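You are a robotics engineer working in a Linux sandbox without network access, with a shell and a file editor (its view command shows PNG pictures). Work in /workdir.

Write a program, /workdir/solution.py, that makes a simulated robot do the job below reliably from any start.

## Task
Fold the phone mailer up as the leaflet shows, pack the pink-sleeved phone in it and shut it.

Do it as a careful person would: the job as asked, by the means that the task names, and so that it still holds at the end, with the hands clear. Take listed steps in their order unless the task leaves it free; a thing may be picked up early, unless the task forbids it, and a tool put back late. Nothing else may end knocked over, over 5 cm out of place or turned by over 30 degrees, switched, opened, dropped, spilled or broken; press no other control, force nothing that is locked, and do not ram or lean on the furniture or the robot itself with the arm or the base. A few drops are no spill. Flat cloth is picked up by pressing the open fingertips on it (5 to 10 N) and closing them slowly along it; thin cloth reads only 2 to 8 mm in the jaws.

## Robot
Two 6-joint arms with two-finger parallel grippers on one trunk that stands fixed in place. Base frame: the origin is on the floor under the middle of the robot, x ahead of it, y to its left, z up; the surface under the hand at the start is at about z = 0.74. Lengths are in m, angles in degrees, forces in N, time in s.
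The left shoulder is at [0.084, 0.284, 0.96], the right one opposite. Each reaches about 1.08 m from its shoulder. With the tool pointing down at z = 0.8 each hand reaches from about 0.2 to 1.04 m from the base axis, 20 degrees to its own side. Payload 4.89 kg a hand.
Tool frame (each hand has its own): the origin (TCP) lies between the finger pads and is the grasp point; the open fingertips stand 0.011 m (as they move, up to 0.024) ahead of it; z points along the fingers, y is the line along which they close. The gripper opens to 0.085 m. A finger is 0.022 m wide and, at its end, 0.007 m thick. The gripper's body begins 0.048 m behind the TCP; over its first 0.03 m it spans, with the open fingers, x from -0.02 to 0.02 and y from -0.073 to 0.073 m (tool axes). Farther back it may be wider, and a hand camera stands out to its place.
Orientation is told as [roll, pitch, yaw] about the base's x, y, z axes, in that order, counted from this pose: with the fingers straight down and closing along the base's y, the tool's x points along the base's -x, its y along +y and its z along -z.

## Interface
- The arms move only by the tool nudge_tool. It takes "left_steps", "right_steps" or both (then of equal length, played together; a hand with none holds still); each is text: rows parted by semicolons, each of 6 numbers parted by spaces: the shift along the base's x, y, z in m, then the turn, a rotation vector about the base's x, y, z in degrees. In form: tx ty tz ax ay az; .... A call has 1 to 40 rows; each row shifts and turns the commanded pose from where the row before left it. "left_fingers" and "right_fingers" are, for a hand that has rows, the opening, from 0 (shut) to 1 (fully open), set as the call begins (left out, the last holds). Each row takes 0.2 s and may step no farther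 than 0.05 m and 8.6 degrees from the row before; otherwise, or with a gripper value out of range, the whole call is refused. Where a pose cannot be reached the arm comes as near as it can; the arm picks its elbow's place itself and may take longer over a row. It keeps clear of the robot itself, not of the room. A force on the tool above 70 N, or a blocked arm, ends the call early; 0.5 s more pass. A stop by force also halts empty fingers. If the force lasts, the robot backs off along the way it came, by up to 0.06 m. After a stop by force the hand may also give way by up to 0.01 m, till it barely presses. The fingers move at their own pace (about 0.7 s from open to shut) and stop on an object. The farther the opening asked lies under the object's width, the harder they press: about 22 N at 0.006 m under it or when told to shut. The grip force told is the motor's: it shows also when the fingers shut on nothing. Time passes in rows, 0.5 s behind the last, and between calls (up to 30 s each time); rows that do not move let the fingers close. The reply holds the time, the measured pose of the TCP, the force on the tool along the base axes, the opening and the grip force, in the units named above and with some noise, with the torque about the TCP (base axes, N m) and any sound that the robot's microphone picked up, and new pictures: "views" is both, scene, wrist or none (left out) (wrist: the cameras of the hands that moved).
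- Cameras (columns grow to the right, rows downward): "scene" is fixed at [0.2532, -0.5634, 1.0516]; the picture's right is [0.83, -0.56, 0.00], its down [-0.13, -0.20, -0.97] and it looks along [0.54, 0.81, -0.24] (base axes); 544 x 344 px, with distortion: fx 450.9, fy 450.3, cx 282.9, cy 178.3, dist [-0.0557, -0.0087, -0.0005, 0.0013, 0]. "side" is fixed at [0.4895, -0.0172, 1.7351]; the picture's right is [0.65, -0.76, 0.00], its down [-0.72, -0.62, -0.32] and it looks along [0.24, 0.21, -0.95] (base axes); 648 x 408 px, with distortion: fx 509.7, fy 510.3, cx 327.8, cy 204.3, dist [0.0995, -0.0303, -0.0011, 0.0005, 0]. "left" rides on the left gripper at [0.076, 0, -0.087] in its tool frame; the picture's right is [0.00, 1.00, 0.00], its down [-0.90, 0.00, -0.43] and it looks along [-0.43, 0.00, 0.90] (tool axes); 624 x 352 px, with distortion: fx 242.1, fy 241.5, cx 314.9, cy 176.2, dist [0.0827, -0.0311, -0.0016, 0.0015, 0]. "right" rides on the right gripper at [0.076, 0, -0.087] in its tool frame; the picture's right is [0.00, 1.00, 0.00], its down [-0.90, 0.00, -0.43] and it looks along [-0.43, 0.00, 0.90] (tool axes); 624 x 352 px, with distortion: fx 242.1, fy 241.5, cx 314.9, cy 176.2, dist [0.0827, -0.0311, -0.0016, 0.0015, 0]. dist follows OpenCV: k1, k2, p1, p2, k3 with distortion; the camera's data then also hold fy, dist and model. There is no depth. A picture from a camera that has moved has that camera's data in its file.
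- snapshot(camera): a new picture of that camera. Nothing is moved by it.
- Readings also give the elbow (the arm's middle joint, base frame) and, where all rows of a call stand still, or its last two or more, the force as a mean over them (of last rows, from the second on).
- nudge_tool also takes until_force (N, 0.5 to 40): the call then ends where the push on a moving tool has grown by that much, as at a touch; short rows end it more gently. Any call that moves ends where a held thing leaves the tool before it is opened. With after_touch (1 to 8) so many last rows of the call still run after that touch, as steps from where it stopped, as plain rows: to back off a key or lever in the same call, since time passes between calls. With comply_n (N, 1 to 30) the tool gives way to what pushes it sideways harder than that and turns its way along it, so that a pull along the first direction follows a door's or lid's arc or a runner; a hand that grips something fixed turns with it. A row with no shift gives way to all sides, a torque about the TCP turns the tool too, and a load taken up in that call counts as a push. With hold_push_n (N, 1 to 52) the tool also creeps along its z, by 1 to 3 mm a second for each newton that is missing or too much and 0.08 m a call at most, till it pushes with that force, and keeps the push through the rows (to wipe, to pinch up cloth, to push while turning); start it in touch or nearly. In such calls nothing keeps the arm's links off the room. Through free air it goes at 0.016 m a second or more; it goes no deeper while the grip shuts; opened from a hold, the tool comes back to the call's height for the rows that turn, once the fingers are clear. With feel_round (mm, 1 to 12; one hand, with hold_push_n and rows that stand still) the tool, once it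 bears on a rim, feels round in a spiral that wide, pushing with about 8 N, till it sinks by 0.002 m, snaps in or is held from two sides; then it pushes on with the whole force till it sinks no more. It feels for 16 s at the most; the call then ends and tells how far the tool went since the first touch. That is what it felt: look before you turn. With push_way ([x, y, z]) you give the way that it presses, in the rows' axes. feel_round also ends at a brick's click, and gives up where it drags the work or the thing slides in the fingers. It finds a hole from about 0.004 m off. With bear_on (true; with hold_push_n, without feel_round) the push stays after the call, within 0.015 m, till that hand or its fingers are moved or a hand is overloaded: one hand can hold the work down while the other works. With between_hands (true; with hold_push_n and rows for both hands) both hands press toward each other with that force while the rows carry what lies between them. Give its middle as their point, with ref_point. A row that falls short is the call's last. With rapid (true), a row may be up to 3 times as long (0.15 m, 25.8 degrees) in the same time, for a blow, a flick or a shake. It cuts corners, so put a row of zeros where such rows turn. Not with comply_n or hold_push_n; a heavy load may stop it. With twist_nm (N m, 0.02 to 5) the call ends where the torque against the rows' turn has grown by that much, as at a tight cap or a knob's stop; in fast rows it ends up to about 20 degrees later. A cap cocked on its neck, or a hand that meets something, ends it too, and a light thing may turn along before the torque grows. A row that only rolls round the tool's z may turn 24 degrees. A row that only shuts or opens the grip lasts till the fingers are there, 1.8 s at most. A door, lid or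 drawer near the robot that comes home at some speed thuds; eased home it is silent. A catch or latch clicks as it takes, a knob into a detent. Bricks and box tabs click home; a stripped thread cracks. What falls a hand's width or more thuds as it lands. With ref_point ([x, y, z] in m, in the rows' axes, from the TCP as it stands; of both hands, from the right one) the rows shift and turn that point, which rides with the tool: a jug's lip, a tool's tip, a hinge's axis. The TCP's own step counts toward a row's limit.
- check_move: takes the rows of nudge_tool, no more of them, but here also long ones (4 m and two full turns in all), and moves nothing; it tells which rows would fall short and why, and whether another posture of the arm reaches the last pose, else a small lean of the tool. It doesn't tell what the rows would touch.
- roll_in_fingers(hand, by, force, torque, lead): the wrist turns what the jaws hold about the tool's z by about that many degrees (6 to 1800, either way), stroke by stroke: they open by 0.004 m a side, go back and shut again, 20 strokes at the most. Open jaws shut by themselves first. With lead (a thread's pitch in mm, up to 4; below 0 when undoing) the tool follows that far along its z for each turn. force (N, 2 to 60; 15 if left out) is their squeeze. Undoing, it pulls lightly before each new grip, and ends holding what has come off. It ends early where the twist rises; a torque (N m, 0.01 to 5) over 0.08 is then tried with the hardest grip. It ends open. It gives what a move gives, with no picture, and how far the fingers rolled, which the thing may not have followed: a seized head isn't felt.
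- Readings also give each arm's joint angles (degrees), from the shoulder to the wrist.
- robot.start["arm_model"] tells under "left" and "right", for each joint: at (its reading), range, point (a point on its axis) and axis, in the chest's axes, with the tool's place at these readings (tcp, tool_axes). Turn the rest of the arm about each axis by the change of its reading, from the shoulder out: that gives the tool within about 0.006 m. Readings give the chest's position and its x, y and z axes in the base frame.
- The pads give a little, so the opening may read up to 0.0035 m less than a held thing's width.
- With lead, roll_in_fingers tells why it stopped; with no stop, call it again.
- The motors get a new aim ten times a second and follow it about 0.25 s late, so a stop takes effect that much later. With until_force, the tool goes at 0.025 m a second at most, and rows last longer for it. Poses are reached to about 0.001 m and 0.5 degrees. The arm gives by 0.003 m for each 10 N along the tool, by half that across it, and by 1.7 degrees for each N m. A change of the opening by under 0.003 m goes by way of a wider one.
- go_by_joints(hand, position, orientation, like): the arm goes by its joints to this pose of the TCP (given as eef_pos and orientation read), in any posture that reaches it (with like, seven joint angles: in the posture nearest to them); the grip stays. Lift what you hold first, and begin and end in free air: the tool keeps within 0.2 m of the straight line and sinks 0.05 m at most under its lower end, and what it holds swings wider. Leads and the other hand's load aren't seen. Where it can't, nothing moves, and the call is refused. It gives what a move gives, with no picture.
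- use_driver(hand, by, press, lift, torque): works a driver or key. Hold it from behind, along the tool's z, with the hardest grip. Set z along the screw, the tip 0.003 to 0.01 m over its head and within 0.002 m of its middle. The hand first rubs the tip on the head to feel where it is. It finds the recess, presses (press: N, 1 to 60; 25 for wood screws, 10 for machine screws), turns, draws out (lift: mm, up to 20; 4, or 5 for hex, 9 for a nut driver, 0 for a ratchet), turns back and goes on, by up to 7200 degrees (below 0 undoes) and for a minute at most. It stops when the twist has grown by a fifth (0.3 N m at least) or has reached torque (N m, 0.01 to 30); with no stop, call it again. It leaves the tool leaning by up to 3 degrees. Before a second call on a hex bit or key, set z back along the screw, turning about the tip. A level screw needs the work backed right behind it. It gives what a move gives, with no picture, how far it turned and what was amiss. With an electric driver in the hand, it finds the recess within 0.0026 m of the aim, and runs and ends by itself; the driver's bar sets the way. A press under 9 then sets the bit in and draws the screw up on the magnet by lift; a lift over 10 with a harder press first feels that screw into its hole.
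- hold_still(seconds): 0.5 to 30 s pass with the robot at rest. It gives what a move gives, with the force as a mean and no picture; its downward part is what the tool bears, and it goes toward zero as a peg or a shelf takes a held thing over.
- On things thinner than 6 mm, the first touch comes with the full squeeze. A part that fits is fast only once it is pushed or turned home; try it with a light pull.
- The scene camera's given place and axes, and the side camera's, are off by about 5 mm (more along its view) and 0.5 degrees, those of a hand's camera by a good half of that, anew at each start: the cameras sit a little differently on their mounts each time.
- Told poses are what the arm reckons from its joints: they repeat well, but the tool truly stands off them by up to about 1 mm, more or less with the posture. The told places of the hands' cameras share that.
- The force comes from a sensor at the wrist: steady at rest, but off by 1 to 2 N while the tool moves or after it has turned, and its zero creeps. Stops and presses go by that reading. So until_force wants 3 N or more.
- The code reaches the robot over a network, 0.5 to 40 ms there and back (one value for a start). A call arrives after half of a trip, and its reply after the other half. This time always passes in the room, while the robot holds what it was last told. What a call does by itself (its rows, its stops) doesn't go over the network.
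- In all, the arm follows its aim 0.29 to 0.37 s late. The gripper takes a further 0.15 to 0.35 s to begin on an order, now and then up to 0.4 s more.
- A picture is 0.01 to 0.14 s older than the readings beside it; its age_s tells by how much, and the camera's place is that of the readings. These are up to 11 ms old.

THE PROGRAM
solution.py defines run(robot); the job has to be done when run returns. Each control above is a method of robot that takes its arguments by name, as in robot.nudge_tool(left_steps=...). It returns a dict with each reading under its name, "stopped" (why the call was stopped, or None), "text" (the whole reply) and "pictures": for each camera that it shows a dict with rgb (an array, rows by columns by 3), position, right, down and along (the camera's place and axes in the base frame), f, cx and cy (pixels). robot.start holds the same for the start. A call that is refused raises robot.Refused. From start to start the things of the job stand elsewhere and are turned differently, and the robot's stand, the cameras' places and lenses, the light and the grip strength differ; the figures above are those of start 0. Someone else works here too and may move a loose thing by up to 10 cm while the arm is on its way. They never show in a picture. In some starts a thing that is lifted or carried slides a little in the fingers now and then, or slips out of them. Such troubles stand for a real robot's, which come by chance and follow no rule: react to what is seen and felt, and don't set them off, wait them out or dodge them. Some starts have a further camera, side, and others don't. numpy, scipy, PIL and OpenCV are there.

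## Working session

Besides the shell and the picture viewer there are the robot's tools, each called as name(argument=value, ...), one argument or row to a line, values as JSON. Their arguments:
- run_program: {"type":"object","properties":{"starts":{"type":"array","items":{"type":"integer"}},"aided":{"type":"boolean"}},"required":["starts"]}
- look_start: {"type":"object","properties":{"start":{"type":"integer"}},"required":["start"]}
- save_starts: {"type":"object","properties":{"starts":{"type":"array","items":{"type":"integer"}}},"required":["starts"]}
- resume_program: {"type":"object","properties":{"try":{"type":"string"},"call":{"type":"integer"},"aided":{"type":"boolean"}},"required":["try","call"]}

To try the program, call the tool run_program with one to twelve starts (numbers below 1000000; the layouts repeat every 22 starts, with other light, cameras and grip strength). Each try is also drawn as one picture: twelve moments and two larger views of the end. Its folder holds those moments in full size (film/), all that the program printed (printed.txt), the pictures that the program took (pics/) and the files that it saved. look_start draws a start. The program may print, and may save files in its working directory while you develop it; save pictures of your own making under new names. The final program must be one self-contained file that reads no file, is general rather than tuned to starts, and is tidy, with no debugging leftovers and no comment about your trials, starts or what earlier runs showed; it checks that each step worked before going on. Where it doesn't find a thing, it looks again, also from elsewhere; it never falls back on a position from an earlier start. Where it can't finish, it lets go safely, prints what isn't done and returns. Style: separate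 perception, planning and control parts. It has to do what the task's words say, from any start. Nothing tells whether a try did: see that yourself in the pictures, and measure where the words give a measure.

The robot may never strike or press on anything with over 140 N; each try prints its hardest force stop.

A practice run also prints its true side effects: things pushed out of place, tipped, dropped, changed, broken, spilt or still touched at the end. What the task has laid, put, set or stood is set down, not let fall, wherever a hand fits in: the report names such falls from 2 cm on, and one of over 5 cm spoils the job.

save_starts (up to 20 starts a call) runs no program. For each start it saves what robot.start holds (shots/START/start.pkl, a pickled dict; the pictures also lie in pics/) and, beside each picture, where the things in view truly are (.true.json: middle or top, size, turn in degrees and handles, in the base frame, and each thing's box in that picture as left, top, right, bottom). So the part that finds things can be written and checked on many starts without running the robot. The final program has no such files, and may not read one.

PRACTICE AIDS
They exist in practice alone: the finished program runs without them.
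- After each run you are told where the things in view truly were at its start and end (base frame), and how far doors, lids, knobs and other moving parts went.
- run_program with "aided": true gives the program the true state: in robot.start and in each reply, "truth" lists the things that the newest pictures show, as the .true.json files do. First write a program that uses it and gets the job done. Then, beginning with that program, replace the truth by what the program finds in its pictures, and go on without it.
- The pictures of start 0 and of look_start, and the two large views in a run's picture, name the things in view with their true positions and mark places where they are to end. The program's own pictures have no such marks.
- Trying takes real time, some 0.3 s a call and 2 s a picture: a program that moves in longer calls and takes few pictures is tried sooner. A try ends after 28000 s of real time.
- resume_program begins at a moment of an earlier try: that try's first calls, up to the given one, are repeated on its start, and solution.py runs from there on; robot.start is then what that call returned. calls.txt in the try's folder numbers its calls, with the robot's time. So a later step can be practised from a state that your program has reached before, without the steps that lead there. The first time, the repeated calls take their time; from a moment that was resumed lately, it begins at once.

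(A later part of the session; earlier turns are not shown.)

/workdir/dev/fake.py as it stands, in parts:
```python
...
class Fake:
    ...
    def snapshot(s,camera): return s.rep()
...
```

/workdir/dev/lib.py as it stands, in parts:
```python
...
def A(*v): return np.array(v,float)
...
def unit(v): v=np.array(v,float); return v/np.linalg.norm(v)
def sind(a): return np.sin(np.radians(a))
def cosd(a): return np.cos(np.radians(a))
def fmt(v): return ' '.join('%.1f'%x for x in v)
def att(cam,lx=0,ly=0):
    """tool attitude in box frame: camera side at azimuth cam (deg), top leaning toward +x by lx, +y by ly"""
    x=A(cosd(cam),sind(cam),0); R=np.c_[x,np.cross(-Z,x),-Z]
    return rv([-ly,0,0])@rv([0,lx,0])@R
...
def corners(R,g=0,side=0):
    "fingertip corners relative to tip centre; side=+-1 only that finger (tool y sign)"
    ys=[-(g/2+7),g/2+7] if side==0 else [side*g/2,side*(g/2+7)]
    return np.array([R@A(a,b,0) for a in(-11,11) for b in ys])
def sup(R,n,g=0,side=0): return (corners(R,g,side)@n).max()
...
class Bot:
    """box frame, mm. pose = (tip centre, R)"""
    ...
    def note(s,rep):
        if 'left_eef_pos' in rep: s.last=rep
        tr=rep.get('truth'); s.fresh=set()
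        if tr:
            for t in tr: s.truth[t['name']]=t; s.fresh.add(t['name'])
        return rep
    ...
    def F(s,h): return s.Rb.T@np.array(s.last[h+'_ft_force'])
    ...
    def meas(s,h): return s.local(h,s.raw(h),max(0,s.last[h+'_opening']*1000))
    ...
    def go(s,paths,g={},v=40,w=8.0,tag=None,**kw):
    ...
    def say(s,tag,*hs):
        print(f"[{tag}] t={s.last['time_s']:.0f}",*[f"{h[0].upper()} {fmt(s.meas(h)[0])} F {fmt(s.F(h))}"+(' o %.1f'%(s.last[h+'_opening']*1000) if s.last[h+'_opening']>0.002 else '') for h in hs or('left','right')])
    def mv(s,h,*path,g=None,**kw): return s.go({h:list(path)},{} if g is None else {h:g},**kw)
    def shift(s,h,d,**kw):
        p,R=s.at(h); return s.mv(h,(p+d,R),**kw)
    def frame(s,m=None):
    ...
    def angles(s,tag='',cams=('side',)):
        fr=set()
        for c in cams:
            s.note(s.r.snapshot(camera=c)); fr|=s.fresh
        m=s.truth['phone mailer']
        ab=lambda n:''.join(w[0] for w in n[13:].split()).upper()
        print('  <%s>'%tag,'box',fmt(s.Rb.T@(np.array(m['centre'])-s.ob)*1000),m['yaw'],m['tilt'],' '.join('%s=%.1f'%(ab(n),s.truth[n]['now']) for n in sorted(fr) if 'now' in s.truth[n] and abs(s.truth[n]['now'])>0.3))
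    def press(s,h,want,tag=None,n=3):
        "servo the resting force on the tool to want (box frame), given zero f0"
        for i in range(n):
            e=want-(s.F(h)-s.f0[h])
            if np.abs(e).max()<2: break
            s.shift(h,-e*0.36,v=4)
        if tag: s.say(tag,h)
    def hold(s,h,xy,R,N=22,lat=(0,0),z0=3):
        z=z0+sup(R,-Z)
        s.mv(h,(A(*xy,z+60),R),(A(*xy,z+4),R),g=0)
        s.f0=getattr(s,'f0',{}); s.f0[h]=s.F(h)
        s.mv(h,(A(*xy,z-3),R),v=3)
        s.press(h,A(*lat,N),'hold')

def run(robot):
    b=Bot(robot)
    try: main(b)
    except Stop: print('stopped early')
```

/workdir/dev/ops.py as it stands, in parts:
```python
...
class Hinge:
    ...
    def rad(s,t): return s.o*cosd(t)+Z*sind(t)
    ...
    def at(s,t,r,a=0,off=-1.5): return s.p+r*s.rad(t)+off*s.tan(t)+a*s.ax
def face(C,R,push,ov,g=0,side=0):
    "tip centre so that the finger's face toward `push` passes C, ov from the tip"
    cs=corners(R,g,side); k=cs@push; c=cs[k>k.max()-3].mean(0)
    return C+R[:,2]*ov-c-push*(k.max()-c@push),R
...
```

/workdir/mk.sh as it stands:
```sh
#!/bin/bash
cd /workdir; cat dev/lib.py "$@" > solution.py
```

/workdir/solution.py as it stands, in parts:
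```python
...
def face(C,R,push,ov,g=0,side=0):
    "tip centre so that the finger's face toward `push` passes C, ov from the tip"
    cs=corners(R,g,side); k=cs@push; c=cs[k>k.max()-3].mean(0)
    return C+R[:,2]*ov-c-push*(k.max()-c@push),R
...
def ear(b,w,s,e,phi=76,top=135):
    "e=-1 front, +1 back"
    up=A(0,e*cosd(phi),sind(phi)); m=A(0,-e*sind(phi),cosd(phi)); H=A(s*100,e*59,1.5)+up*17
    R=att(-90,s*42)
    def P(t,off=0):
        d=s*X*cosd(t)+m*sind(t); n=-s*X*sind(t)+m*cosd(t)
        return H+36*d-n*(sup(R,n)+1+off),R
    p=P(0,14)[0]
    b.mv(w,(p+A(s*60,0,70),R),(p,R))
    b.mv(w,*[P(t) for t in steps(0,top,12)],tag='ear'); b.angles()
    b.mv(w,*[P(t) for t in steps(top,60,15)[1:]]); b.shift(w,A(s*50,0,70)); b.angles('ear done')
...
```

run_program(
  starts=[1],
  aided=true,
)

```text
start 1: the program ran to its end; ended at 87 s after 72 calls; force stops 0; side effects: post mailer is still touched; picture: runs/019_start1/film.png
truly, at the start (base frame, m): phone mailer middle [0.759, 0.046, 0.741], turned -129.0 degrees; pink-sleeved phone middle [0.74, 0.314, 0.75], turned 128.0 degrees; phone mailer inside top [0.762, 0.044, 0.743], turned -129.0 degrees; phone mailer left front ear middle [0.773, 0.197, 0.741], turned to -0.0 degrees (shut 90.0, open 0.0); phone mailer right inner wall middle [0.64, -0.101, 0.741], turned to 0.0 degrees (shut 90.0, open 0.0); phone mailer front wall middle [0.693, 0.1, 0.741], turned to 0.0 degrees (shut 90.0, open 0.0); phone mailer right wall top middle [0.659, -0.078, 0.741], turned to 0.0 degrees (shut 90.0, open 0.0); phone mailer right outer wall middle [0.677, -0.055, 0.741], turned to -0.0 degrees (shut 90.0, open 0.0); phone mailer right front ear middle [0.615, 0.002, 0.741], turned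 to -0.0 degrees (shut 90.0, open 0.0); phone mailer left wall top middle [0.86, 0.17, 0.741], turned to 0.0 degrees (shut 90.0, open 0.0); phone mailer left outer wall middle [0.841, 0.147, 0.741], turned to -0.0 degrees (shut 90.0, open 0.0); phone mailer left inner wall middle [0.879, 0.193, 0.741], turned to 0.0 degrees (shut 90.0, open 0.0); phone mailer right back ear middle [0.745, -0.105, 0.741], turned to 0.0 degrees (shut 90.0, open 0.0); phone mailer right lid wing middle [0.822, -0.148, 0.741], turned to 0.0 degrees (shut 90.0, open 0.0); phone mailer left back ear middle [0.904, 0.091, 0.741], turned to 0.0 degrees (shut 90.0, open 0.0)
truly, at the end (base frame, m): phone mailer middle [0.759, 0.046, 0.741], turned -129.0 degrees; pink-sleeved phone middle [0.74, 0.314, 0.75], turned 128.0 degrees; phone mailer inside top [0.762, 0.044, 0.743], turned -129.0 degrees; phone mailer right front ear middle [0.652, -0.01, 0.774], turned to 65.4 degrees (shut 90.0, open 0.0); phone mailer right outer wall middle [0.677, -0.055, 0.741], turned to 0.0 degrees (shut 90.0, open 0.0); phone mailer right wall top middle [0.659, -0.078, 0.742], turned to -0.0 degrees (shut 90.0, open 0.0); phone mailer front wall middle [0.704, 0.09, 0.766], turned to 66.3 degrees (shut 90.0, open 0.0); phone mailer back wall middle [0.825, -0.007, 0.742], turned to 0.2 degrees (shut 90.0, open 0.0); phone mailer right back ear middle [0.746, -0.105, 0.742], turned to 0.0 degrees (shut 90.0, open 0.0); phone mailer right inner wall middle [0.64, -0.101, 0.742], turned to -0.0 degrees (shut 90.0, open 0.0); phone mailer left outer wall middle [0.84, 0.148, 0.741], turned to 0.0 degrees (shut 90.0, open 0.0); phone mailer left back ear middle [0.903, 0.092, 0.742], turned to 0.0 degrees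 (shut 90.0, open 0.0); phone mailer left front ear middle [0.783, 0.188, 0.764], turned to -1.1 degrees (shut 90.0, open 0.0); phone mailer left wall top middle [0.859, 0.171, 0.742], turned to -0.0 degrees (shut 90.0, open 0.0); phone mailer lid middle [0.891, -0.06, 0.742], turned to -0.3 degrees (shut 90.0, open 0.0); phone mailer right lid wing middle [0.822, -0.148, 0.742], turned to 0.3 degrees (shut 90.0, open 0.0)
truly, parts that move: phone mailer left front ear turns from 90 (shut) to 0 (open) degrees: -0 at the start, -2.4 to -0 on the way, -1.1 at the end; phone mailer right inner wall turns from 90 (shut) to 0 (open) degrees: 0 at the start, 0 to 0 on the way, -0 at the end; phone mailer front wall turns from 90 (shut) to 0 (open) degrees: 0 at the start, 0 to 135.9 on the way, 66.3 at the end; phone mailer right wall top turns from 90 (shut) to 0 (open) degrees: 0 at the start, 0 to 0 on the way, -0 at the end; phone mailer right outer wall turns from 90 (shut) to 0 (open) degrees: -0 at the start, -0 to -0 on the way, 0 at the end; phone mailer right front ear turns from 90 (shut) to 0 (open) degrees: -0 at the start, -2.4 to 131.1 on the way, 65.4 at the end; phone mailer left wall top turns from 90 (shut) to 0 (open) degrees: 0 at the start, 0 to 0 on the way, -0 at the end; phone mailer left outer wall turns from 90 (shut) to 0 (open) degrees: -0 at the start, -0 to -0 on the way, 0 at the end
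[hold] t=8 L -0.3 -30.2 7.7 F 0.1 4.9 27.1
[lid sq] t=11 R 116.9 223.1 0.8 F 1.7 6.4 -0.7
[lid up] t=13 R 115.5 197.8 80.4 F -0.6 -0.8 -1.1
  <> box 0.2 -0.1 1.0 -129.0 0 L=-0.4
[lid2] t=17 R 109.2 220.1 5.7 F -0.8 -0.5 -0.7
[lid85] t=21 R 109.5 85.1 137.2 F -0.5 -0.8 -1.1
  <> box 0.2 -0.1 1.0 -129.0 0 
[down] t=23 R 49.8 61.7 40.4 F -0.3 -0.6 -0.1
  <> box 0.2 -0.1 1.0 -129.0 0 L=-0.4
[over] t=25 R 44.5 40.0 26.6 F -0.4 -0.1 -0.3
  <> box 0.2 -0.1 1.0 -129.0 0 L=-0.4
  <back done> box 0.2 -0.1 1.0 -129.0 0 
[hold] t=37 L 4.8 9.6 4.5 F -2.1 6.8 30.9
[front sq] t=42 R 34.7 -123.3 0.7 F -0.9 -16.5 2.3
[front up] t=44 R 35.2 -109.7 35.4 F 1.4 -13.8 3.6
  <> box 0.2 -0.1 1.0 -129.0 0 FW=15.2
[front over] t=50 R 28.4 -39.6 30.6 F 1.6 -6.6 3.3
  <> box 0.2 -0.1 1.0 -129.0 0 FW=135.9 LFE=-2.4 RFE=-2.4
  <front done> box 0.2 -0.1 1.0 -129.0 0 FW=69.1 LFE=-1.2 RFE=-1.2
[ear] t=59 R 82.4 -30.6 26.7 F 0.8 -0.4 -0.4
  <> box 0.2 -0.1 1.0 -129.0 0 FW=69.0 LFE=-1.2 RFE=131.1
  <ear done> box 0.2 -0.1 1.0 -129.0 0 FW=66.3 LFE=-1.2 RFE=65.4
[ear] t=67 R 81.9 30.4 27.0 F 0.5 -0.9 -1.2
  <> box 0.2 -0.1 1.0 -129.0 0 FW=66.3 LFE=-1.2 RFE=65.4
  <ear done> box 0.2 -0.1 1.0 -129.0 0 FW=66.3 LFE=-1.1 RFE=65.4
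[side sq] t=74 R 238.1 0.0 1.7 F 0.5 0.5 2.4 o 46.9
[side up] t=76 R 220.3 0.8 62.5 F -0.5 -0.8 -0.8 o 46.5
  <> box 0.2 -0.1 1.0 -129.0 0 FW=66.3 LFE=-1.1 RFE=65.4
[side up] t=82 R 137.0 -0.4 96.9 F -0.1 -0.2 -0.3 o 46.5
  <> box 0.2 -0.1 1.0 -129.0 0 FW=66.3 LFE=-1.1 RFE=65.4
[roll50] t=84 R 99.5 0.5 71.5 F -0.3 -0.6 0.0 o 46.5
  <> box 0.2 -0.1 1.0 -129.0 0 FW=66.3 LFE=-1.1 RFE=65.4
[roll90] t=85 R 87.8 0.1 47.3 F -0.4 -0.6 -0.4 o 46.5
  <> box 0.2 -0.1 1.0 -129.0 0 FW=66.3 LFE=-1.1 RFE=65.4
[roll120] t=87 R 92.8 0.6 28.2 F -0.2 -0.3 -0.6 o 46.5
  <> box 0.2 -0.1 1.0 -129.0 0 FW=66.3 LFE=-1.1 RFE=65.4
```

View /workdir/runs/019_start1/film.png

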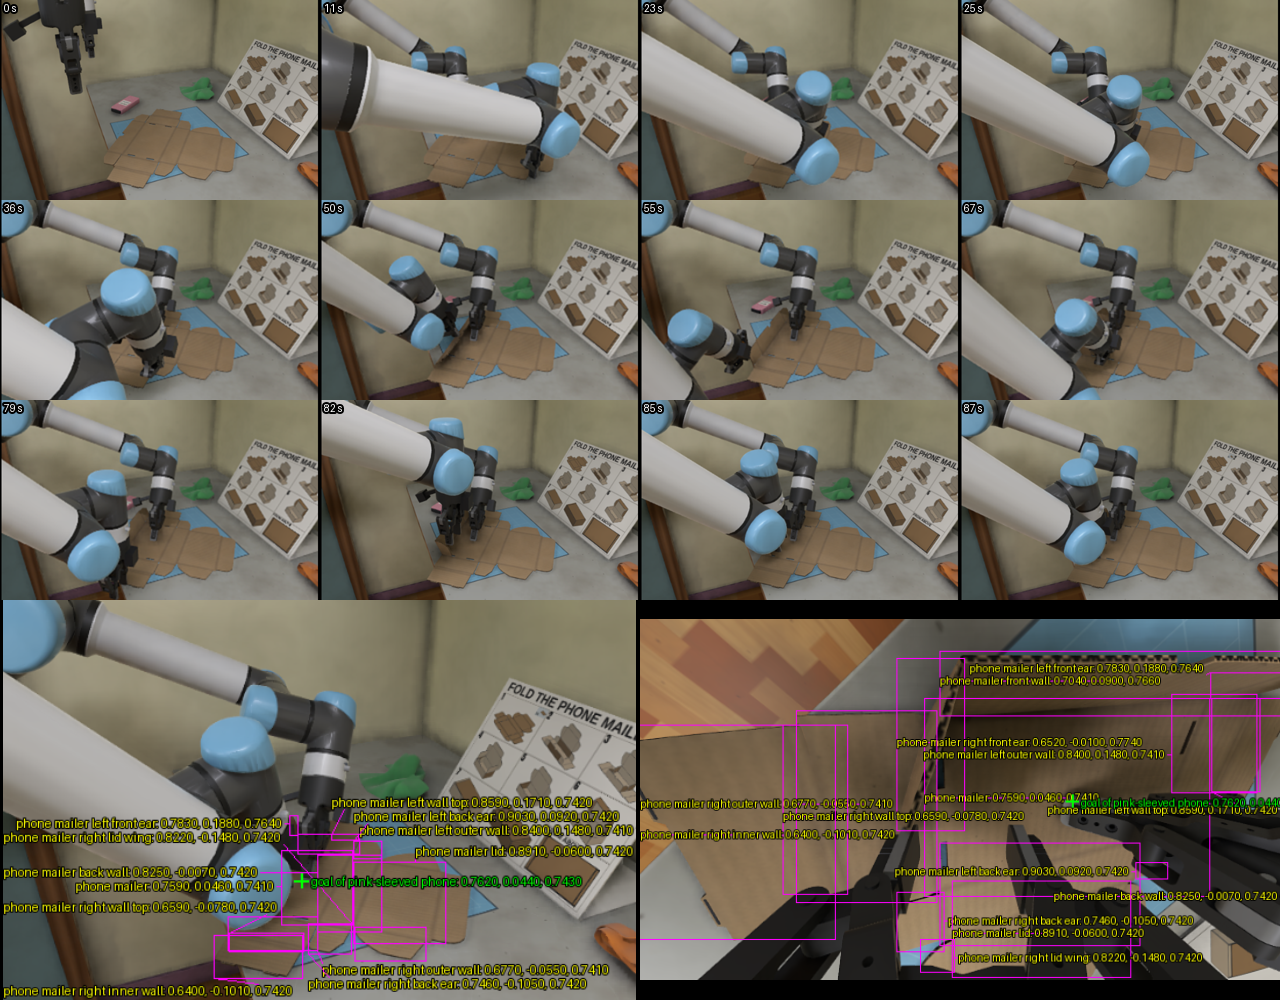

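```bash
cd /workdir; cat > dev/e5.py <<'EOF'
def main(b):
    b.frame(); w,k,s='right','left',1
    b.go({k:[(A(-40,-30,150),att(-90,-35))],w:[(A(230,0,150),att(-90))]},{k:0,w:0})
    b.hold(k,(0,0),att(-90,-s*35),25,(-3,0))
    def trial(H,r,a,n,R,sq,ts,g=0,side=0,tag='',z=0.3):
        P=lambda t,s,dz=0:face(H.at(t,r,a)+(n*-s if t==0 else -s*(H.rad(t)*(n@H.o)+H.ax*(n@H.ax)))+Z*(z+dz),R,-n,0,g,side)
        b.mv(w,P(0,-8,40),P(0,-6,3),g=g); b.mv(w,P(0,-6,3)); f0=b.F(w)
        b.mv(w,P(0,-6,0)); o=[b.F(w)-f0]
        b.mv(w,P(0,sq),v=5); o.append(b.F(w)-f0); e=b.meas(w)[0]-b.at(w)[0]
        if g: b.note(b.r.snapshot(camera=w))
        for t in ts: b.mv(w,P(t,sq)); o.append(b.F(w)-f0)
        print(tag,'err',fmt(e),'|',' | '.join(fmt(f) for f in o))
        b.shift(w,n*12); b.angles('',(w,))
    H=Hinge((103,0,1.5),X)
    trial(H,110,0,X,att(-90),4,[1,3],46,-1 if att(-90)[0,1]>0 else 1,'open back')
    trial(H,110,0,X,att(-90),4,[1,3],tag='closed y')
    trial(H,110,0,X,att(0),4,[1,3,6,10,15,20,25,30],tag='closed x')
    H=Hinge((0,59,1.5),Y); n=unit((15,43,0))
    b.mv(w,(A(230,150,90),att(-90)))
    b.press(k,A(0,3,25),'hold')
    trial(H,154.7,113,n,att(-109),4,[.5,1,2,4,6,9,12,16,20,25,30],tag='wing')
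    b.angles()
EOF
./mk.sh dev/ops.py dev/e5.py; python3 dev/fake.py 1
```

```text
1 calls 53 t 47 {'hands': np.float64(128.357), 'arms': np.float64(183.708), 'd': np.float64(0.743)}
```

run_program(
  starts=[1],
  aided=true,
)

```text
start 1: the program ran to its end; ended at 57 s after 57 calls; force stops 0; side effects: post mailer is still touched; picture: runs/020_start1/film.png
truly, at the start (base frame, m): phone mailer middle [0.759, 0.046, 0.741], turned -129.0 degrees; pink-sleeved phone middle [0.74, 0.314, 0.75], turned 128.0 degrees; phone mailer inside top [0.762, 0.044, 0.743], turned -129.0 degrees; phone mailer left front ear middle [0.773, 0.197, 0.741], turned to -0.0 degrees (shut 90.0, open 0.0); phone mailer right inner wall middle [0.64, -0.101, 0.741], turned to 0.0 degrees (shut 90.0, open 0.0); phone mailer front wall middle [0.693, 0.1, 0.741], turned to 0.0 degrees (shut 90.0, open 0.0); phone mailer right wall top middle [0.659, -0.078, 0.741], turned to 0.0 degrees (shut 90.0, open 0.0); phone mailer right outer wall middle [0.677, -0.055, 0.741], turned to -0.0 degrees (shut 90.0, open 0.0); phone mailer right front ear middle [0.615, 0.002, 0.741], turned to -0.0 degrees (shut 90.0, open 0.0); phone mailer left wall top middle [0.86, 0.17, 0.741], turned to 0.0 degrees (shut 90.0, open 0.0); phone mailer left outer wall middle [0.841, 0.147, 0.741], turned to -0.0 degrees (shut 90.0, open 0.0); phone mailer left inner wall middle [0.879, 0.193, 0.741], turned to 0.0 degrees (shut 90.0, open 0.0); phone mailer right back ear middle [0.745, -0.105, 0.741], turned to 0.0 degrees (shut 90.0, open 0.0); phone mailer right lid wing middle [0.822, -0.148, 0.741], turned to 0.0 degrees (shut 90.0, open 0.0); phone mailer left back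 ear middle [0.904, 0.091, 0.741], turned to 0.0 degrees (shut 90.0, open 0.0)
truly, at the end (base frame, m): phone mailer middle [0.759, 0.047, 0.741], turned -129.0 degrees; pink-sleeved phone middle [0.74, 0.314, 0.75], turned 128.0 degrees; phone mailer inside top [0.762, 0.044, 0.743], turned -129.0 degrees; phone mailer front wall middle [0.693, 0.101, 0.742], turned to 0.1 degrees (shut 90.0, open 0.0); phone mailer back wall middle [0.826, -0.007, 0.742], turned to 0.7 degrees (shut 90.0, open 0.0); phone mailer right lid wing middle [0.821, -0.148, 0.742], turned to 0.3 degrees (shut 90.0, open 0.0); phone mailer left outer wall middle [0.841, 0.148, 0.742], turned to 0.1 degrees (shut 90.0, open 0.0); phone mailer left front ear middle [0.773, 0.198, 0.742], turned to 0.0 degrees (shut 90.0, open 0.0); phone mailer left back ear middle [0.904, 0.091, 0.742], turned to 0.0 degrees (shut 90.0, open 0.0); phone mailer right outer wall middle [0.677, -0.054, 0.742], turned to 2.2 degrees (shut 90.0, open 0.0); phone mailer left wall top middle [0.86, 0.171, 0.742], turned to -0.0 degrees (shut 90.0, open 0.0); phone mailer tuck flap middle [0.953, -0.111, 0.742], turned to 0.2 degrees (shut 90.0, open 0.0); phone mailer lid middle [0.89, -0.06, 0.742], turned to -1.0 degrees (shut 90.0, open 0.0); phone mailer right back ear middle [0.745, -0.104, 0.742], turned to 0.0 degrees (shut 90.0, open 0.0); phone mailer right front ear middle [0.614, 0.002, 0.742], turned to 0.0 degrees (shut 90.0, open 0.0); phone mailer right wall top middle [0.658, -0.077, 0.744], turned to -1.0 degrees (shut 90.0, open 0.0)
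truly, parts that move: phone mailer left front ear turns from 90 (shut) to 0 (open) degrees: -0 at the start, -0 to -0 on the way, 0 at the end; phone mailer right inner wall turns from 90 (shut) to 0 (open) degrees: 0 at the start, -0.7 to 12.8 on the way, -0.7 at the end; phone mailer front wall turns from 90 (shut) to 0 (open) degrees: 0 at the start, 0 to 0.1 on the way, 0.1 at the end; phone mailer right wall top turns from 90 (shut) to 0 (open) degrees: 0 at the start, -1 to 14 on the way, -1 at the end; phone mailer right outer wall turns from 90 (shut) to 0 (open) degrees: -0 at the start, -0 to 17.6 on the way, 2.2 at the end; phone mailer right front ear turns from 90 (shut) to 0 (open) degrees: -0 at the start, -0 to -0 on the way, 0 at the end; phone mailer left wall top turns from 90 (shut) to 0 (open) degrees: 0 at the start, 0 to 0 on the way, -0 at the end; phone mailer left outer wall turns from 90 (shut) to 0 (open) degrees: -0 at the start, -0 to 0.1 on the way, 0.1 at the end
[hold] t=8 L -0.0 -0.8 4.1 F -5.5 0.7 28.0
open back err -0.4 -0.8 0.9 | -0.1 -0.5 0.3 | 0.7 -0.2 3.6 | 0.6 -0.7 1.6 | -0.1 -0.3 -0.4
  <> box 0.2 -0.1 1.0 -129.0 0 
closed y err 3.2 -0.5 0.1 | 0.1 -0.3 0.1 | 9.3 1.1 2.0 | 8.4 0.8 0.3 | 7.3 0.9 -0.1
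  <> box 0.2 -0.1 1.0 -129.0 0 RIW=1.2 RWT=1.1
closed x err 4.9 -0.5 -0.4 | 0.4 0.0 0.0 | 14.3 -1.1 2.1 | 14.4 -0.8 0.1 | 13.4 1.7 -0.1 | 11.1 1.6 0.5 | 7.8 0.8 1.0 | 7.4 0.6 0.7 | 5.8 0.7 0.6 | 4.6 0.4 0.3 | 4.1 0.6 0.8
  <> box -0.4 0.7 1.0 -129.0 0 RIW=-0.7 ROW=2.1 RWT=-1.0
[hold] t=41 L -0.1 -0.5 4.2 F -2.8 7.0 26.4
wing err 0.9 2.8 0.2 | 0.1 -0.2 0.2 | 2.8 6.8 -0.1 | 2.6 6.1 -0.9 | 2.7 6.8 -0.8 | 2.6 6.6 -0.9 | 3.0 5.7 -0.9 | 3.3 4.9 -1.1 | 3.0 5.5 -0.3 | 2.1 5.7 -0.9 | 4.0 5.2 -0.4 | 2.6 5.2 -0.8 | 0.3 -0.2 0.2 | 0.3 -0.4 -0.7
  <> box -0.6 -0.7 1.0 -129.0 0 BW=0.7 L=-1.0 ROW=2.2 RWT=-1.0
  <> box -0.6 -0.7 1.0 -129.0 0 BW=0.7 L=-1.0 ROW=2.2 RWT=-1.0
```

```bash
cd /workdir
cat > dev/ops.py <<'EOF'
def steps(a,b,d): return np.linspace(a,b,int(np.ceil(abs(b-a)/d))+1)
class Hinge:
    def __init__(s,p,out): s.p=np.array(p,float); s.o=unit(out); s.ax=np.cross(s.o,Z)
    def rad(s,t): return s.o*cosd(t)+Z*sind(t)
    def tan(s,t): return -s.o*sind(t)+Z*cosd(t)
    def at(s,t,r,a=0,off=-1.5): return s.p+r*s.rad(t)+off*s.tan(t)+a*s.ax
def face(C,R,push,ov,g=0,side=0):
    "tip centre so that the finger's face toward `push` passes C, ov from the tip"
    cs=corners(R,g,side); k=cs@push; c=cs[k>k.max()-3].mean(0)
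    return C+R[:,2]*ov-c-push*(k.max()-c@push),R
def onto(C,R,push): return C-push*sup(R,push),R
def edge_lift(b,h,H,r,a,n,R,N,top,slack=0,tag=''):
    P=lambda t,s,dz=0:face(H.at(t,r,a)-s*(H.rad(t)*(n@H.o)+H.ax*(n@H.ax))+Z*(0.3+dz),R,-n,0)
    b.mv(h,P(0,-8,40),P(0,-6,0),g=0); f0=b.F(h); sq=N*0.3
    for i in range(4):
        b.mv(h,P(0,sq),v=5); f=(b.F(h)-f0)@n
        if abs(f-N)<1.5: break
        sq+=np.clip((N-f)*0.42,-3,3)
    b.say(tag+' sq %.1f'%sq,h)
    b.mv(h,*[P(t,sq+slack*min(1,t/30)) for t in steps(0,top,min(10,800/r))[1:]],tag=tag+' up'); b.angles()
    p,_=b.at(h); b.mv(h,(p+H.rad(top-15)*(sq+slack+10),R),v=10)
def back_wall(b,w,k,s,top=146):
    H=Hinge((0,59,1.5),Y); n=unit((s*15,43,0)); a=s*113; r=154.7
    b.hold(k,(0,-30),att(-90,-s*35,-20),27,(0,-2))
    R=att(-90-s*19)
    edge_lift(b,w,H,r,a,n,R,12,42,1,tag='lid'); b.angles()
    R=att(-90-s*19,s*25)
    P=lambda t,sq:face(H.at(t,r,a)-sq*H.rad(t),R,-n,16)
    b.mv(w,(P(8,-12)[0]+Z*40,R),P(8,-10),v=25); b.mv(w,P(8,5),tag='lid2')
    R2=att(-90,s*30,15)
    path=[P(t,np.interp(t,[9,50,75],[5,5,0])) for t in steps(8,85,6)[1:]]
    b.mv(w,*path,tag='lid85'); b.angles()
    Q=lambda t,r,a:face(H.at(t,r,a,1),R2,H.tan(t),0)
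    b.mv(w,Q(103,125,s*100),Q(102,40,s*55),v=15,tag='down'); b.angles()
    b.mv(w,*[Q(t,42,s*50) for t in steps(102,top,8)[1:]],tag='over'); b.angles('',('side','scene'))
    b.mv(w,*[Q(t,42,s*50) for t in steps(top,66,12)[1:]]); p,_=b.at(w)
    b.mv(w,(p+A(s*60,30,0),R2),(A(s*210,110,70),att(-90,s*30))); b.angles('back done')
def front_wall(b,w,k,s,top=152):
    H=Hinge((0,-59,1.5),-Y); a=-s*35; r=53
    b.shift(k,Z*25); b.hold(k,(s*5,10),att(-90,-s*35),30,(0,5))
    R=att(-90)
    b.mv(w,(A(s*210,-140,90),R))
    edge_lift(b,w,H,r,a,-Y,R,15,48,tag='front'); b.angles()
    R=att(-90,0,-15); n=-R[:,0]
    P=lambda t,sq:face(H.at(t,r,a)-sq*H.rad(t),R,n,9)
    b.mv(w,(P(18,-10)[0]+Z*20,R),(P(18,0)[0]-Y*8,R),v=20)
    path=[P(t,np.interp(t,[20,40,60],[3,3,0])) for t in steps(18,70,10)]
    def Q(t):
        R=att(-90,s*np.interp(t,[80,120],[0,25]),-15)
        return face(H.at(t,43,a,1),R,H.tan(t),0)
    b.mv(w,*path,*[Q(t) for t in steps(80,top,10)],tag='front over'); b.angles('',('side','scene'))
    b.mv(w,*[Q(t) for t in steps(top,66,12)[1:]]); p,R=b.at(w)
    b.mv(w,(p+A(0,-20,10),R)); b.angles('front done')
def ear(b,w,s,e,phi=74,top=140):
    "e=-1 front, +1 back"
    up=A(0,e*cosd(phi),sind(phi)); m=A(0,-e*sind(phi),cosd(phi)); H=A(s*100,e*59,1.5)+up*17
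    R=att(-90,s*42)
    def P(t,off=0):
        d=s*X*cosd(t)+m*sind(t); n=-s*X*sind(t)+m*cosd(t)
        return H+36*d-n*(sup(R,n)+1+off),R
    p=P(0,14)[0]
    b.mv(w,(p+A(s*70,0,70),R),(p,R))
    b.mv(w,*[P(t) for t in steps(0,top,12)],tag='ear'); b.angles()
    b.mv(w,*[P(t) for t in steps(top,60,15)[1:]]); b.shift(w,A(s*50,0,70)); b.angles('ear done')
def side_prefold(b,w,s):
    H=Hinge((s*103,0,1.5),s*X); R=att(-90); n=s*X
    b.mv(w,(A(s*240,0,70),R))
    edge_lift(b,w,H,110,0,n,R,8,47,3,tag='side'); b.angles()
    def P(al,be,sq=0):
        R=att(-90,s*15); ga=al+be
        T=H.p+53.3*H.rad(al)+6.7*H.rad(al+be/2)
        if ga<75: return face(T+(50-sq)*H.rad(ga)-1.5*H.tan(ga),R,H.tan(75),13)
        return onto(T+37*H.rad(ga),R,H.tan(ga))
    p,R=P(10,0)
    b.mv(w,(p+A(s*15,0,40),R),(p+s*10*X,R),v=25)
    b.mv(w,*[P(al,np.interp(al,[10,30],[0,24]),2) for al in steps(10,92,7)],tag='side up'); b.angles('',('side','scene'))
    for t0,t1 in((24,90),(90,135)):
        b.mv(w,*[P(92,t) for t in steps(t0,t1,12)],tag='roll%d'%t1); b.angles('',('side','scene'))
    b.mv(w,*[P(92-t*52,135-t*85) for t in steps(0,1,.1)]); b.shift(w,A(s*40,0,10)); b.angles('prefolded',('side','scene'))
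def side_lock(b,w,s):
    H=Hinge((s*103,0,1.5),s*X)
    def V(C,lean,g):
        R=att(-90,s*lean); return C+H.tan(90-lean)*g/2,R
    p,R=V(H.at(42,38,0,-4),45,72)
    b.mv(w,(p+H.rad(42)*50,R),g=72); b.mv(w,(p,R),v=20,tag='vin'); b.angles('',(w,))
    b.mv(w,*[V(H.at(t,38),45,72) for t in steps(48,90,8)],tag='vup'); b.angles('',(w,'side'))
    C=H.at(90,38)
    for g,lean,z in((60,45,38),(50,45,38),(48,20,38),(48,0,34),(38,0,24),(28,0,20),(18,0,20)):
        b.mv(w,V(H.at(90,z),lean,g),g=g,v=6,w=6,tag='v%d'%g); b.angles('',(w,))
    b.mv(w,*[V(H.at(90,20),0,9.7)]*5,g=0,tag='pinch'); b.angles('',(w,'side'))
    b.mv(w,*[V(H.at(90,20),0,9.7)]*3,g=30); b.shift(w,Z*80); b.angles('locked',(w,'side','scene'))
EOF
cat > dev/e4.py <<'EOF'
def main(b):
    b.frame(); w,k,s='right','left',1
    b.go({k:[(A(-40,-30,150),att(-90,-35))],w:[(A(130,220,150),att(-109))]},{k:0,w:0})
    back_wall(b,w,k,s); front_wall(b,w,k,s)
    ear(b,w,s,-1); ear(b,w,s,1)
    b.shift(k,Z*25); b.hold(k,(-s*10,0),att(-90,-s*35),22,(0,0))
    side_prefold(b,w,s); side_lock(b,w,s)
EOF
./mk.sh dev/ops.py dev/e4.py; python3 dev/fake.py 1
```

```text
1 calls 77 t 106 {'hands': np.float64(9.439), 'arms': np.float64(30.203), 'd': np.float64(0.744)}
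```

run_program(
  starts=[1],
  aided=true,
)

```text
start 1: the program ran to its end; ended at 125 s after 117 calls; force stops 0; side effects: post mailer is still touched; picture: runs/021_start1/film.png
truly, at the start (base frame, m): phone mailer middle [0.759, 0.046, 0.741], turned -129.0 degrees; pink-sleeved phone middle [0.74, 0.314, 0.75], turned 128.0 degrees; phone mailer inside top [0.762, 0.044, 0.743], turned -129.0 degrees; phone mailer left front ear middle [0.773, 0.197, 0.741], turned to -0.0 degrees (shut 90.0, open 0.0); phone mailer right inner wall middle [0.64, -0.101, 0.741], turned to 0.0 degrees (shut 90.0, open 0.0); phone mailer front wall middle [0.693, 0.1, 0.741], turned to 0.0 degrees (shut 90.0, open 0.0); phone mailer right wall top middle [0.659, -0.078, 0.741], turned to 0.0 degrees (shut 90.0, open 0.0); phone mailer right outer wall middle [0.677, -0.055, 0.741], turned to -0.0 degrees (shut 90.0, open 0.0); phone mailer right front ear middle [0.615, 0.002, 0.741], turned to -0.0 degrees (shut 90.0, open 0.0); phone mailer left wall top middle [0.86, 0.17, 0.741], turned to 0.0 degrees (shut 90.0, open 0.0); phone mailer left outer wall middle [0.841, 0.147, 0.741], turned to -0.0 degrees (shut 90.0, open 0.0); phone mailer left inner wall middle [0.879, 0.193, 0.741], turned to 0.0 degrees (shut 90.0, open 0.0); phone mailer right back ear middle [0.745, -0.105, 0.741], turned to 0.0 degrees (shut 90.0, open 0.0); phone mailer right lid wing middle [0.822, -0.148, 0.741], turned to 0.0 degrees (shut 90.0, open 0.0); phone mailer left back ear middle [0.904, 0.091, 0.741], turned to 0.0 degrees (shut 90.0, open 0.0)
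truly, at the end (base frame, m): phone mailer middle [0.758, 0.047, 0.741], turned -129.0 degrees; pink-sleeved phone middle [0.74, 0.314, 0.75], turned 128.0 degrees; phone mailer inside top [0.761, 0.044, 0.743], turned -129.0 degrees; phone mailer front wall middle [0.705, 0.09, 0.766], turned to 69.2 degrees (shut 90.0, open 0.0); phone mailer back wall middle [0.814, 0.001, 0.765], turned to 60.8 degrees (shut 90.0, open 0.0); phone mailer right back ear middle [0.727, -0.07, 0.775], turned to 67.3 degrees (shut 90.0, open 0.0); phone mailer right front ear middle [0.654, -0.009, 0.774], turned to 68.5 degrees (shut 90.0, open 0.0); phone mailer left outer wall middle [0.84, 0.148, 0.742], turned to 0.0 degrees (shut 90.0, open 0.0); phone mailer right lid wing middle [0.775, -0.111, 0.84], turned to 1.0 degrees (shut 90.0, open 0.0); phone mailer left front ear middle [0.783, 0.189, 0.764], turned to -4.8 degrees (shut 90.0, open 0.0); phone mailer left back ear middle [0.893, 0.099, 0.763], turned to -1.2 degrees (shut 90.0, open 0.0); phone mailer right outer wall middle [0.676, -0.054, 0.742], turned to 0.0 degrees (shut 90.0, open 0.0); phone mailer lid middle [0.845, -0.024, 0.838], turned to 0.2 degrees (shut 90.0, open 0.0); phone mailer left wall top middle [0.859, 0.171, 0.742], turned to -0.0 degrees (shut 90.0, open 0.0); phone mailer right wall top middle [0.657, -0.077, 0.742], turned to -0.0 degrees (shut 90.0, open 0.0); phone mailer right inner wall middle [0.638, -0.1, 0.742], turned to 0.0 degrees (shut 90.0, open 0.0)
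truly, parts that move: phone mailer left front ear turns from 90 (shut) to 0 (open) degrees: -0 at the start, -15.7 to -0 on the way, -4.8 at the end; phone mailer right inner wall turns from 90 (shut) to 0 (open) degrees: 0 at the start, 0 to 0 on the way, 0 at the end; phone mailer front wall turns from 90 (shut) to 0 (open) degrees: 0 at the start, 0 to 142.9 on the way, 69.2 at the end; phone mailer right wall top turns from 90 (shut) to 0 (open) degrees: 0 at the start, 0 to 0 on the way, -0 at the end; phone mailer right outer wall turns from 90 (shut) to 0 (open) degrees: -0 at the start, -0 to -0 on the way, 0 at the end; phone mailer right front ear turns from 90 (shut) to 0 (open) degrees: -0 at the start, -15.7 to 136.2 on the way, 68.5 at the end; phone mailer left wall top turns from 90 (shut) to 0 (open) degrees: 0 at the start, 0 to 0 on the way, -0 at the end; phone mailer left outer wall turns from 90 (shut) to 0 (open) degrees: -0 at the start, -0 to 0.1 on the way, 0 at the end
BE=133.5 RFE=68.6 RLW=1.1
  <ear done> box 0.2 -0.1 1.0 -129.0 0 BW=60.9 FW=69.2 LBE=-1.3 LFE=-4.8 L=0.4 RBE=67.3 RFE=68.6 RLW=1.1
[hold] t=81 L -10.5 -0.4 4.4 F -2.0 1.8 23.8
[side sq 10.4] t=87 R 211.9 0.4 2.8 F 2.3 -1.7 4.3
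[side up] t=90 R 177.5 -0.4 72.3 F -0.2 -0.7 -0.4
  <> box 0.1 -1.5 1.0 -129.0 0 BW=60.8 FW=69.2 LBE=-1.3 LFE=-4.8 RBE=67.3 RFE=68.6 RLW=1.1
  <> box 0.1 -1.5 1.0 -129.0 0 BW=60.8 FW=69.2 LBE=-1.3 LFE=-4.8 RBE=67.3 RFE=68.6 RLW=1.1
[side up] t=96 R 87.8 0.0 96.8 F -0.3 -0.5 -0.9
  <> box 0.1 -1.5 1.0 -129.0 0 BW=60.8 FW=69.2 LBE=-1.3 LFE=-4.8 RBE=67.3 RFE=68.6 RLW=1.1
[roll90] t=98 R 59.2 -0.4 61.0 F -0.1 -0.6 -0.5
  <> box 0.1 -1.5 1.0 -129.0 0 BW=60.8 FW=69.2 LBE=-1.3 LFE=-4.8 RBE=67.3 RFE=68.6 RLW=1.1
[roll135] t=100 R 65.2 -0.0 35.2 F -0.4 -1.0 -0.2
  <> box 0.1 -1.5 1.0 -129.0 0 BW=60.8 FW=69.2 LBE=-1.3 LFE=-4.8 RBE=67.3 RFE=68.6 RLW=1.1
  <prefolded> box 0.1 -1.5 1.0 -129.0 0 BW=60.8 FW=69.2 LBE=-1.3 LFE=-4.8 RBE=67.3 RFE=68.6 RLW=1.1
[vin] t=107 R 109.0 0.2 49.9 F 0.6 -0.7 -0.3 o 72.1
  <> box 0.1 -1.5 1.0 -129.0 0 BW=60.8 FW=69.2 LBE=-1.3 LFE=-4.8 RBE=67.3 RFE=68.6 RLW=1.1
[vup] t=109 R 79.5 -0.1 65.4 F 0.4 -0.8 -1.0 o 72.1
  <> box 0.1 -1.5 1.0 -129.0 0 BW=60.8 FW=69.2 LBE=-1.3 LFE=-4.8 RBE=67.3 RFE=68.6 RLW=1.1
[v60] t=110 R 83.1 0.2 61.3 F 0.1 -0.7 -0.9 o 59.8
  <> box 0.1 -1.5 1.0 -129.0 0 BW=60.8 FW=69.2 LBE=-1.3 LFE=-4.8 RBE=67.3 RFE=68.5 RLW=1.1
[v50] t=112 R 87.0 -0.0 57.4 F -0.2 -0.8 -0.5 o 50.0
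  <> box 0.1 -1.5 1.0 -129.0 0 BW=60.8 FW=69.2 LBE=-1.3 LFE=-4.8 RBE=67.3 RFE=68.5 RLW=1.1
[v48] t=114 R 81.9 0.2 49.1 F -0.2 -0.7 -0.2 o 48.3
  <> box 0.1 -1.5 1.0 -129.0 0 BW=60.8 FW=69.2 LBE=-1.3 LFE=-4.8 RBE=67.3 RFE=68.5 RLW=1.1
[v48] t=115 R 80.7 -0.1 36.2 F -0.2 -0.5 -0.2 o 48.3
  <> box 0.1 -1.5 1.0 -129.0 0 BW=60.8 FW=69.2 LBE=-1.3 LFE=-4.8 RBE=67.3 RFE=68.5 RLW=1.1
[v38] t=117 R 85.1 0.3 26.2 F -0.7 -0.1 0.3 o 38.5
  <> box 0.1 -1.5 1.0 -129.0 0 BW=60.8 FW=69.2 LBE=-1.3 LFE=-4.8 RBE=67.3 RFE=68.5 RLW=1.1
[v28] t=119 R 90.8 0.1 22.8 F -0.8 -0.3 -0.3 o 27.6
  <> box 0.1 -1.5 1.0 -129.0 0 BW=60.8 FW=69.2 LBE=-1.3 LFE=-4.8 RBE=67.3 RFE=68.5 RLW=1.1
[v18] t=120 R 95.2 0.2 22.6 F -1.1 -0.7 -0.4 o 17.5
  <> box 0.1 -1.5 1.0 -129.0 0 BW=60.8 FW=69.2 LBE=-1.3 LFE=-4.8 RBE=67.3 RFE=68.5 RLW=1.1
[pinch] t=122 R 99.7 0.6 22.2 F -1.1 -0.4 -0.5
  <> box 0.1 -1.5 1.0 -129.0 0 BW=60.8 FW=69.2 LBE=-1.3 LFE=-4.8 RBE=67.3 RFE=68.5 RLW=1.0
  <locked> box 0.1 -1.5 1.0 -129.0 0 BW=60.8 FW=69.2 LBE=-1.2 LFE=-4.8 RBE=67.3 RFE=68.5 RLW=1.0
```

```bash
cd /workdir; head -32 runs/021_start1/printed.txt; grep -n "" runs/021_start1/calls.txt | sed -n '64,76p' | cut -c1-150; ls runs/020_start1/pics | head
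```

```text
[hold] t=8 L -0.2 -30.0 7.5 F -0.5 -0.4 30.0
[lid sq 6.2] t=13 R 116.5 223.3 1.2 F 2.8 10.8 -0.7
[lid up] t=16 R 114.2 180.6 100.3 F -0.6 -1.0 -0.6
  <> box 0.2 -0.1 1.0 -129.0 0 BW=2.8 FW=0.4 L=2.9 RLW=0.7
  <> box 0.2 -0.1 1.0 -129.0 0 BW=2.8 FW=0.4 L=2.9 RLW=0.7
[lid2] t=20 R 110.5 223.5 7.1 F 1.8 11.0 -0.5
[lid85] t=24 R 109.5 85.2 140.0 F -0.7 1.2 -0.5
  <> box 0.2 -0.1 1.0 -129.0 0 BW=66.0 FW=0.4 L=27.4 RLW=6.4
[down] t=26 R 49.6 61.9 41.9 F 0.7 2.8 2.7
  <> box 0.2 -0.1 1.0 -129.0 0 BW=101.7 FW=0.4 L=12.5 RLW=1.4
[over] t=28 R 45.0 39.3 30.7 F 2.9 9.3 10.2
  <> box 0.2 -0.1 1.0 -129.0 0 BW=135.1 FW=0.4 LBE=-1.2 L=-21.6 RBE=-1.2 RLW=1.4
  <back done> box 0.2 -0.1 1.0 -129.0 0 BW=64.3 FW=0.4 LBE=-1.4 L=0.7 RBE=-1.4 RLW=1.1
[hold] t=39 L 4.8 9.8 4.5 F -0.1 6.9 32.7
[front sq 6.2] t=45 R 34.7 -123.5 0.5 F 1.3 -16.2 0.3
[front up] t=47 R 35.1 -107.8 37.7 F 1.1 -13.8 4.8
  <> box 0.2 -0.1 1.0 -129.0 0 BW=64.2 FW=45.0 LBE=-1.3 L=0.6 RBE=-1.3 RLW=1.1
  <> box 0.2 -0.1 1.0 -129.0 0 BW=64.2 FW=17.6 LBE=-1.3 L=0.6 RBE=-1.3 RLW=1.1
[front over] t=53 R 29.2 -35.2 27.2 F 4.0 -9.0 11.1
  <> box 0.2 -0.1 1.0 -129.0 0 BW=64.2 FW=142.9 LBE=-1.3 LFE=-15.7 L=0.6 RBE=-1.3 RFE=-15.7
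  <front done> box 0.2 -0.1 1.0 -129.0 0 BW=64.2 FW=72.4 LBE=-1.3 LFE=-4.8 L=0.6 RBE=-1.3 RFE=-4.8 RLW=1.1
[ear] t=62 R 80.2 -32.8 27.1 F 1.4 -0.4 -0.3
  <> box 0.2 -0.1 1.0 -129.0 0 BW=64.2 FW=71.9 LBE=-1.3 LFE=-4.8 L=0.6 RBE=-1.3 RFE=136.2 RLW=1.1
  <ear done> box 0.2 -0.1 1.0 -129.0 0 BW=64.2 FW=69.2 LBE=-1.3 LFE=-4.8 L=0.6 RBE=-1.3 RFE=68.6
[ear] t=71 R 80.1 33.0 27.9 F 1.1 -1.5 -0.4
  <> box 0.2 -0.1 1.0 -129.0 0 BW=63.8 FW=69.2 LBE=-1.3 LFE=-4.8 L=0.4 RBE=133.5 RFE=68.6 RLW=1.1
  <ear done> box 0.2 -0.1 1.0 -129.0 0 BW=60.9 FW=69.2 LBE=-1.3 LFE=-4.8 L=0.4 RBE=67.3 RFE=68.6 RLW=1.1
[hold] t=81 L -10.5 -0.4 4.4 F -2.0 1.8 23.8
[side sq 10.4] t=87 R 211.9 0.4 2.8 F 2.3 -1.7 4.3
[side up] t=90 R 177.5 -0.4 72.3 F -0.2 -0.7 -0.4
  <> box 0.1 -1.5 1.0 -129.0 0 BW=60.8 FW=69.2 LBE=-1.3 LFE=-4.8 RBE=67.3 RFE=68.6 RLW=1.1
  <> box 0.1 -1.5 1.0 -129.0 0 BW=60.8 FW=69.2 LBE=-1.3 LFE=-4.8 RBE=67.3 RFE=68.6 RLW=1.1
64:64 79.7 s nudge_tool
65:65 80.6 s nudge_tool
66:66 82.5 s nudge_tool
67:67 83.7 s nudge_tool
68:68 84.8 s nudge_tool
69:69 85.7 s nudge_tool
70:70 86.5 s nudge_tool
71:71 87.4 s nudge_tool
72:72 89.5 s nudge_tool
73:73 89.5 s snapshot
74:74 90.8 s nudge_tool
75:75 90.8 s snapshot
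76:76 92.5 s nudge_tool
000_left.json
000_left.png
000_right.json
000_right.png
000_scene.json
000_scene.png
000_side.json
000_side.png
013_right.json
013_right.png
```

```bash
cd /workdir; python3 - <<'EOF'
s=open('dev/ops.py').read()
s=s.replace("H=Hinge((s*103,0,1.5),s*X); R=att(-90); n=s*X","H=Hinge((s*103,0,1.5),s*X); R=att(-90+s*90); n=s*X")
s=s.replace("R=att(-90,s*15); ga=al+be","R=att(-90+s*90,s*12); ga=al+be")
s=s.replace("if ga<75: return face(T+(50-sq)*H.rad(ga)-1.5*H.tan(ga),R,H.tan(75),13)","if ga<78: return face(T+(50-sq)*H.rad(ga)-1.5*H.tan(ga),R,H.tan(78),13)")
s=s.replace("return onto(T+37*H.rad(ga),R,H.tan(ga))","return onto(T+np.interp(ga,[80,170,225],[37,34,40])*H.rad(ga),R,H.tan(ga))")
open('dev/ops.py','w').write(s)
s=open('dev/lib.py').read()
s=s.replace("    b=Bot(robot)\n","    b=Bot(robot)\n    if 'phone mailer' not in b.truth or robot.start['time_s']>0: b.note(robot.snapshot(camera='side'))\n")
open('dev/lib.py','w').write(s)
EOF
cat > dev/e6.py <<'EOF'
def main(b):
    b.frame(); w,k,s='right','left',1
    side_prefold(b,w,s); side_lock(b,w,s)
EOF
./mk.sh dev/ops.py dev/e6.py; python3 dev/fake.py 1
```

```text
1 calls 27 t 37 {'hands': np.float64(231.809), 'arms': np.float64(247.167), 'd': np.float64(0.657)}
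```

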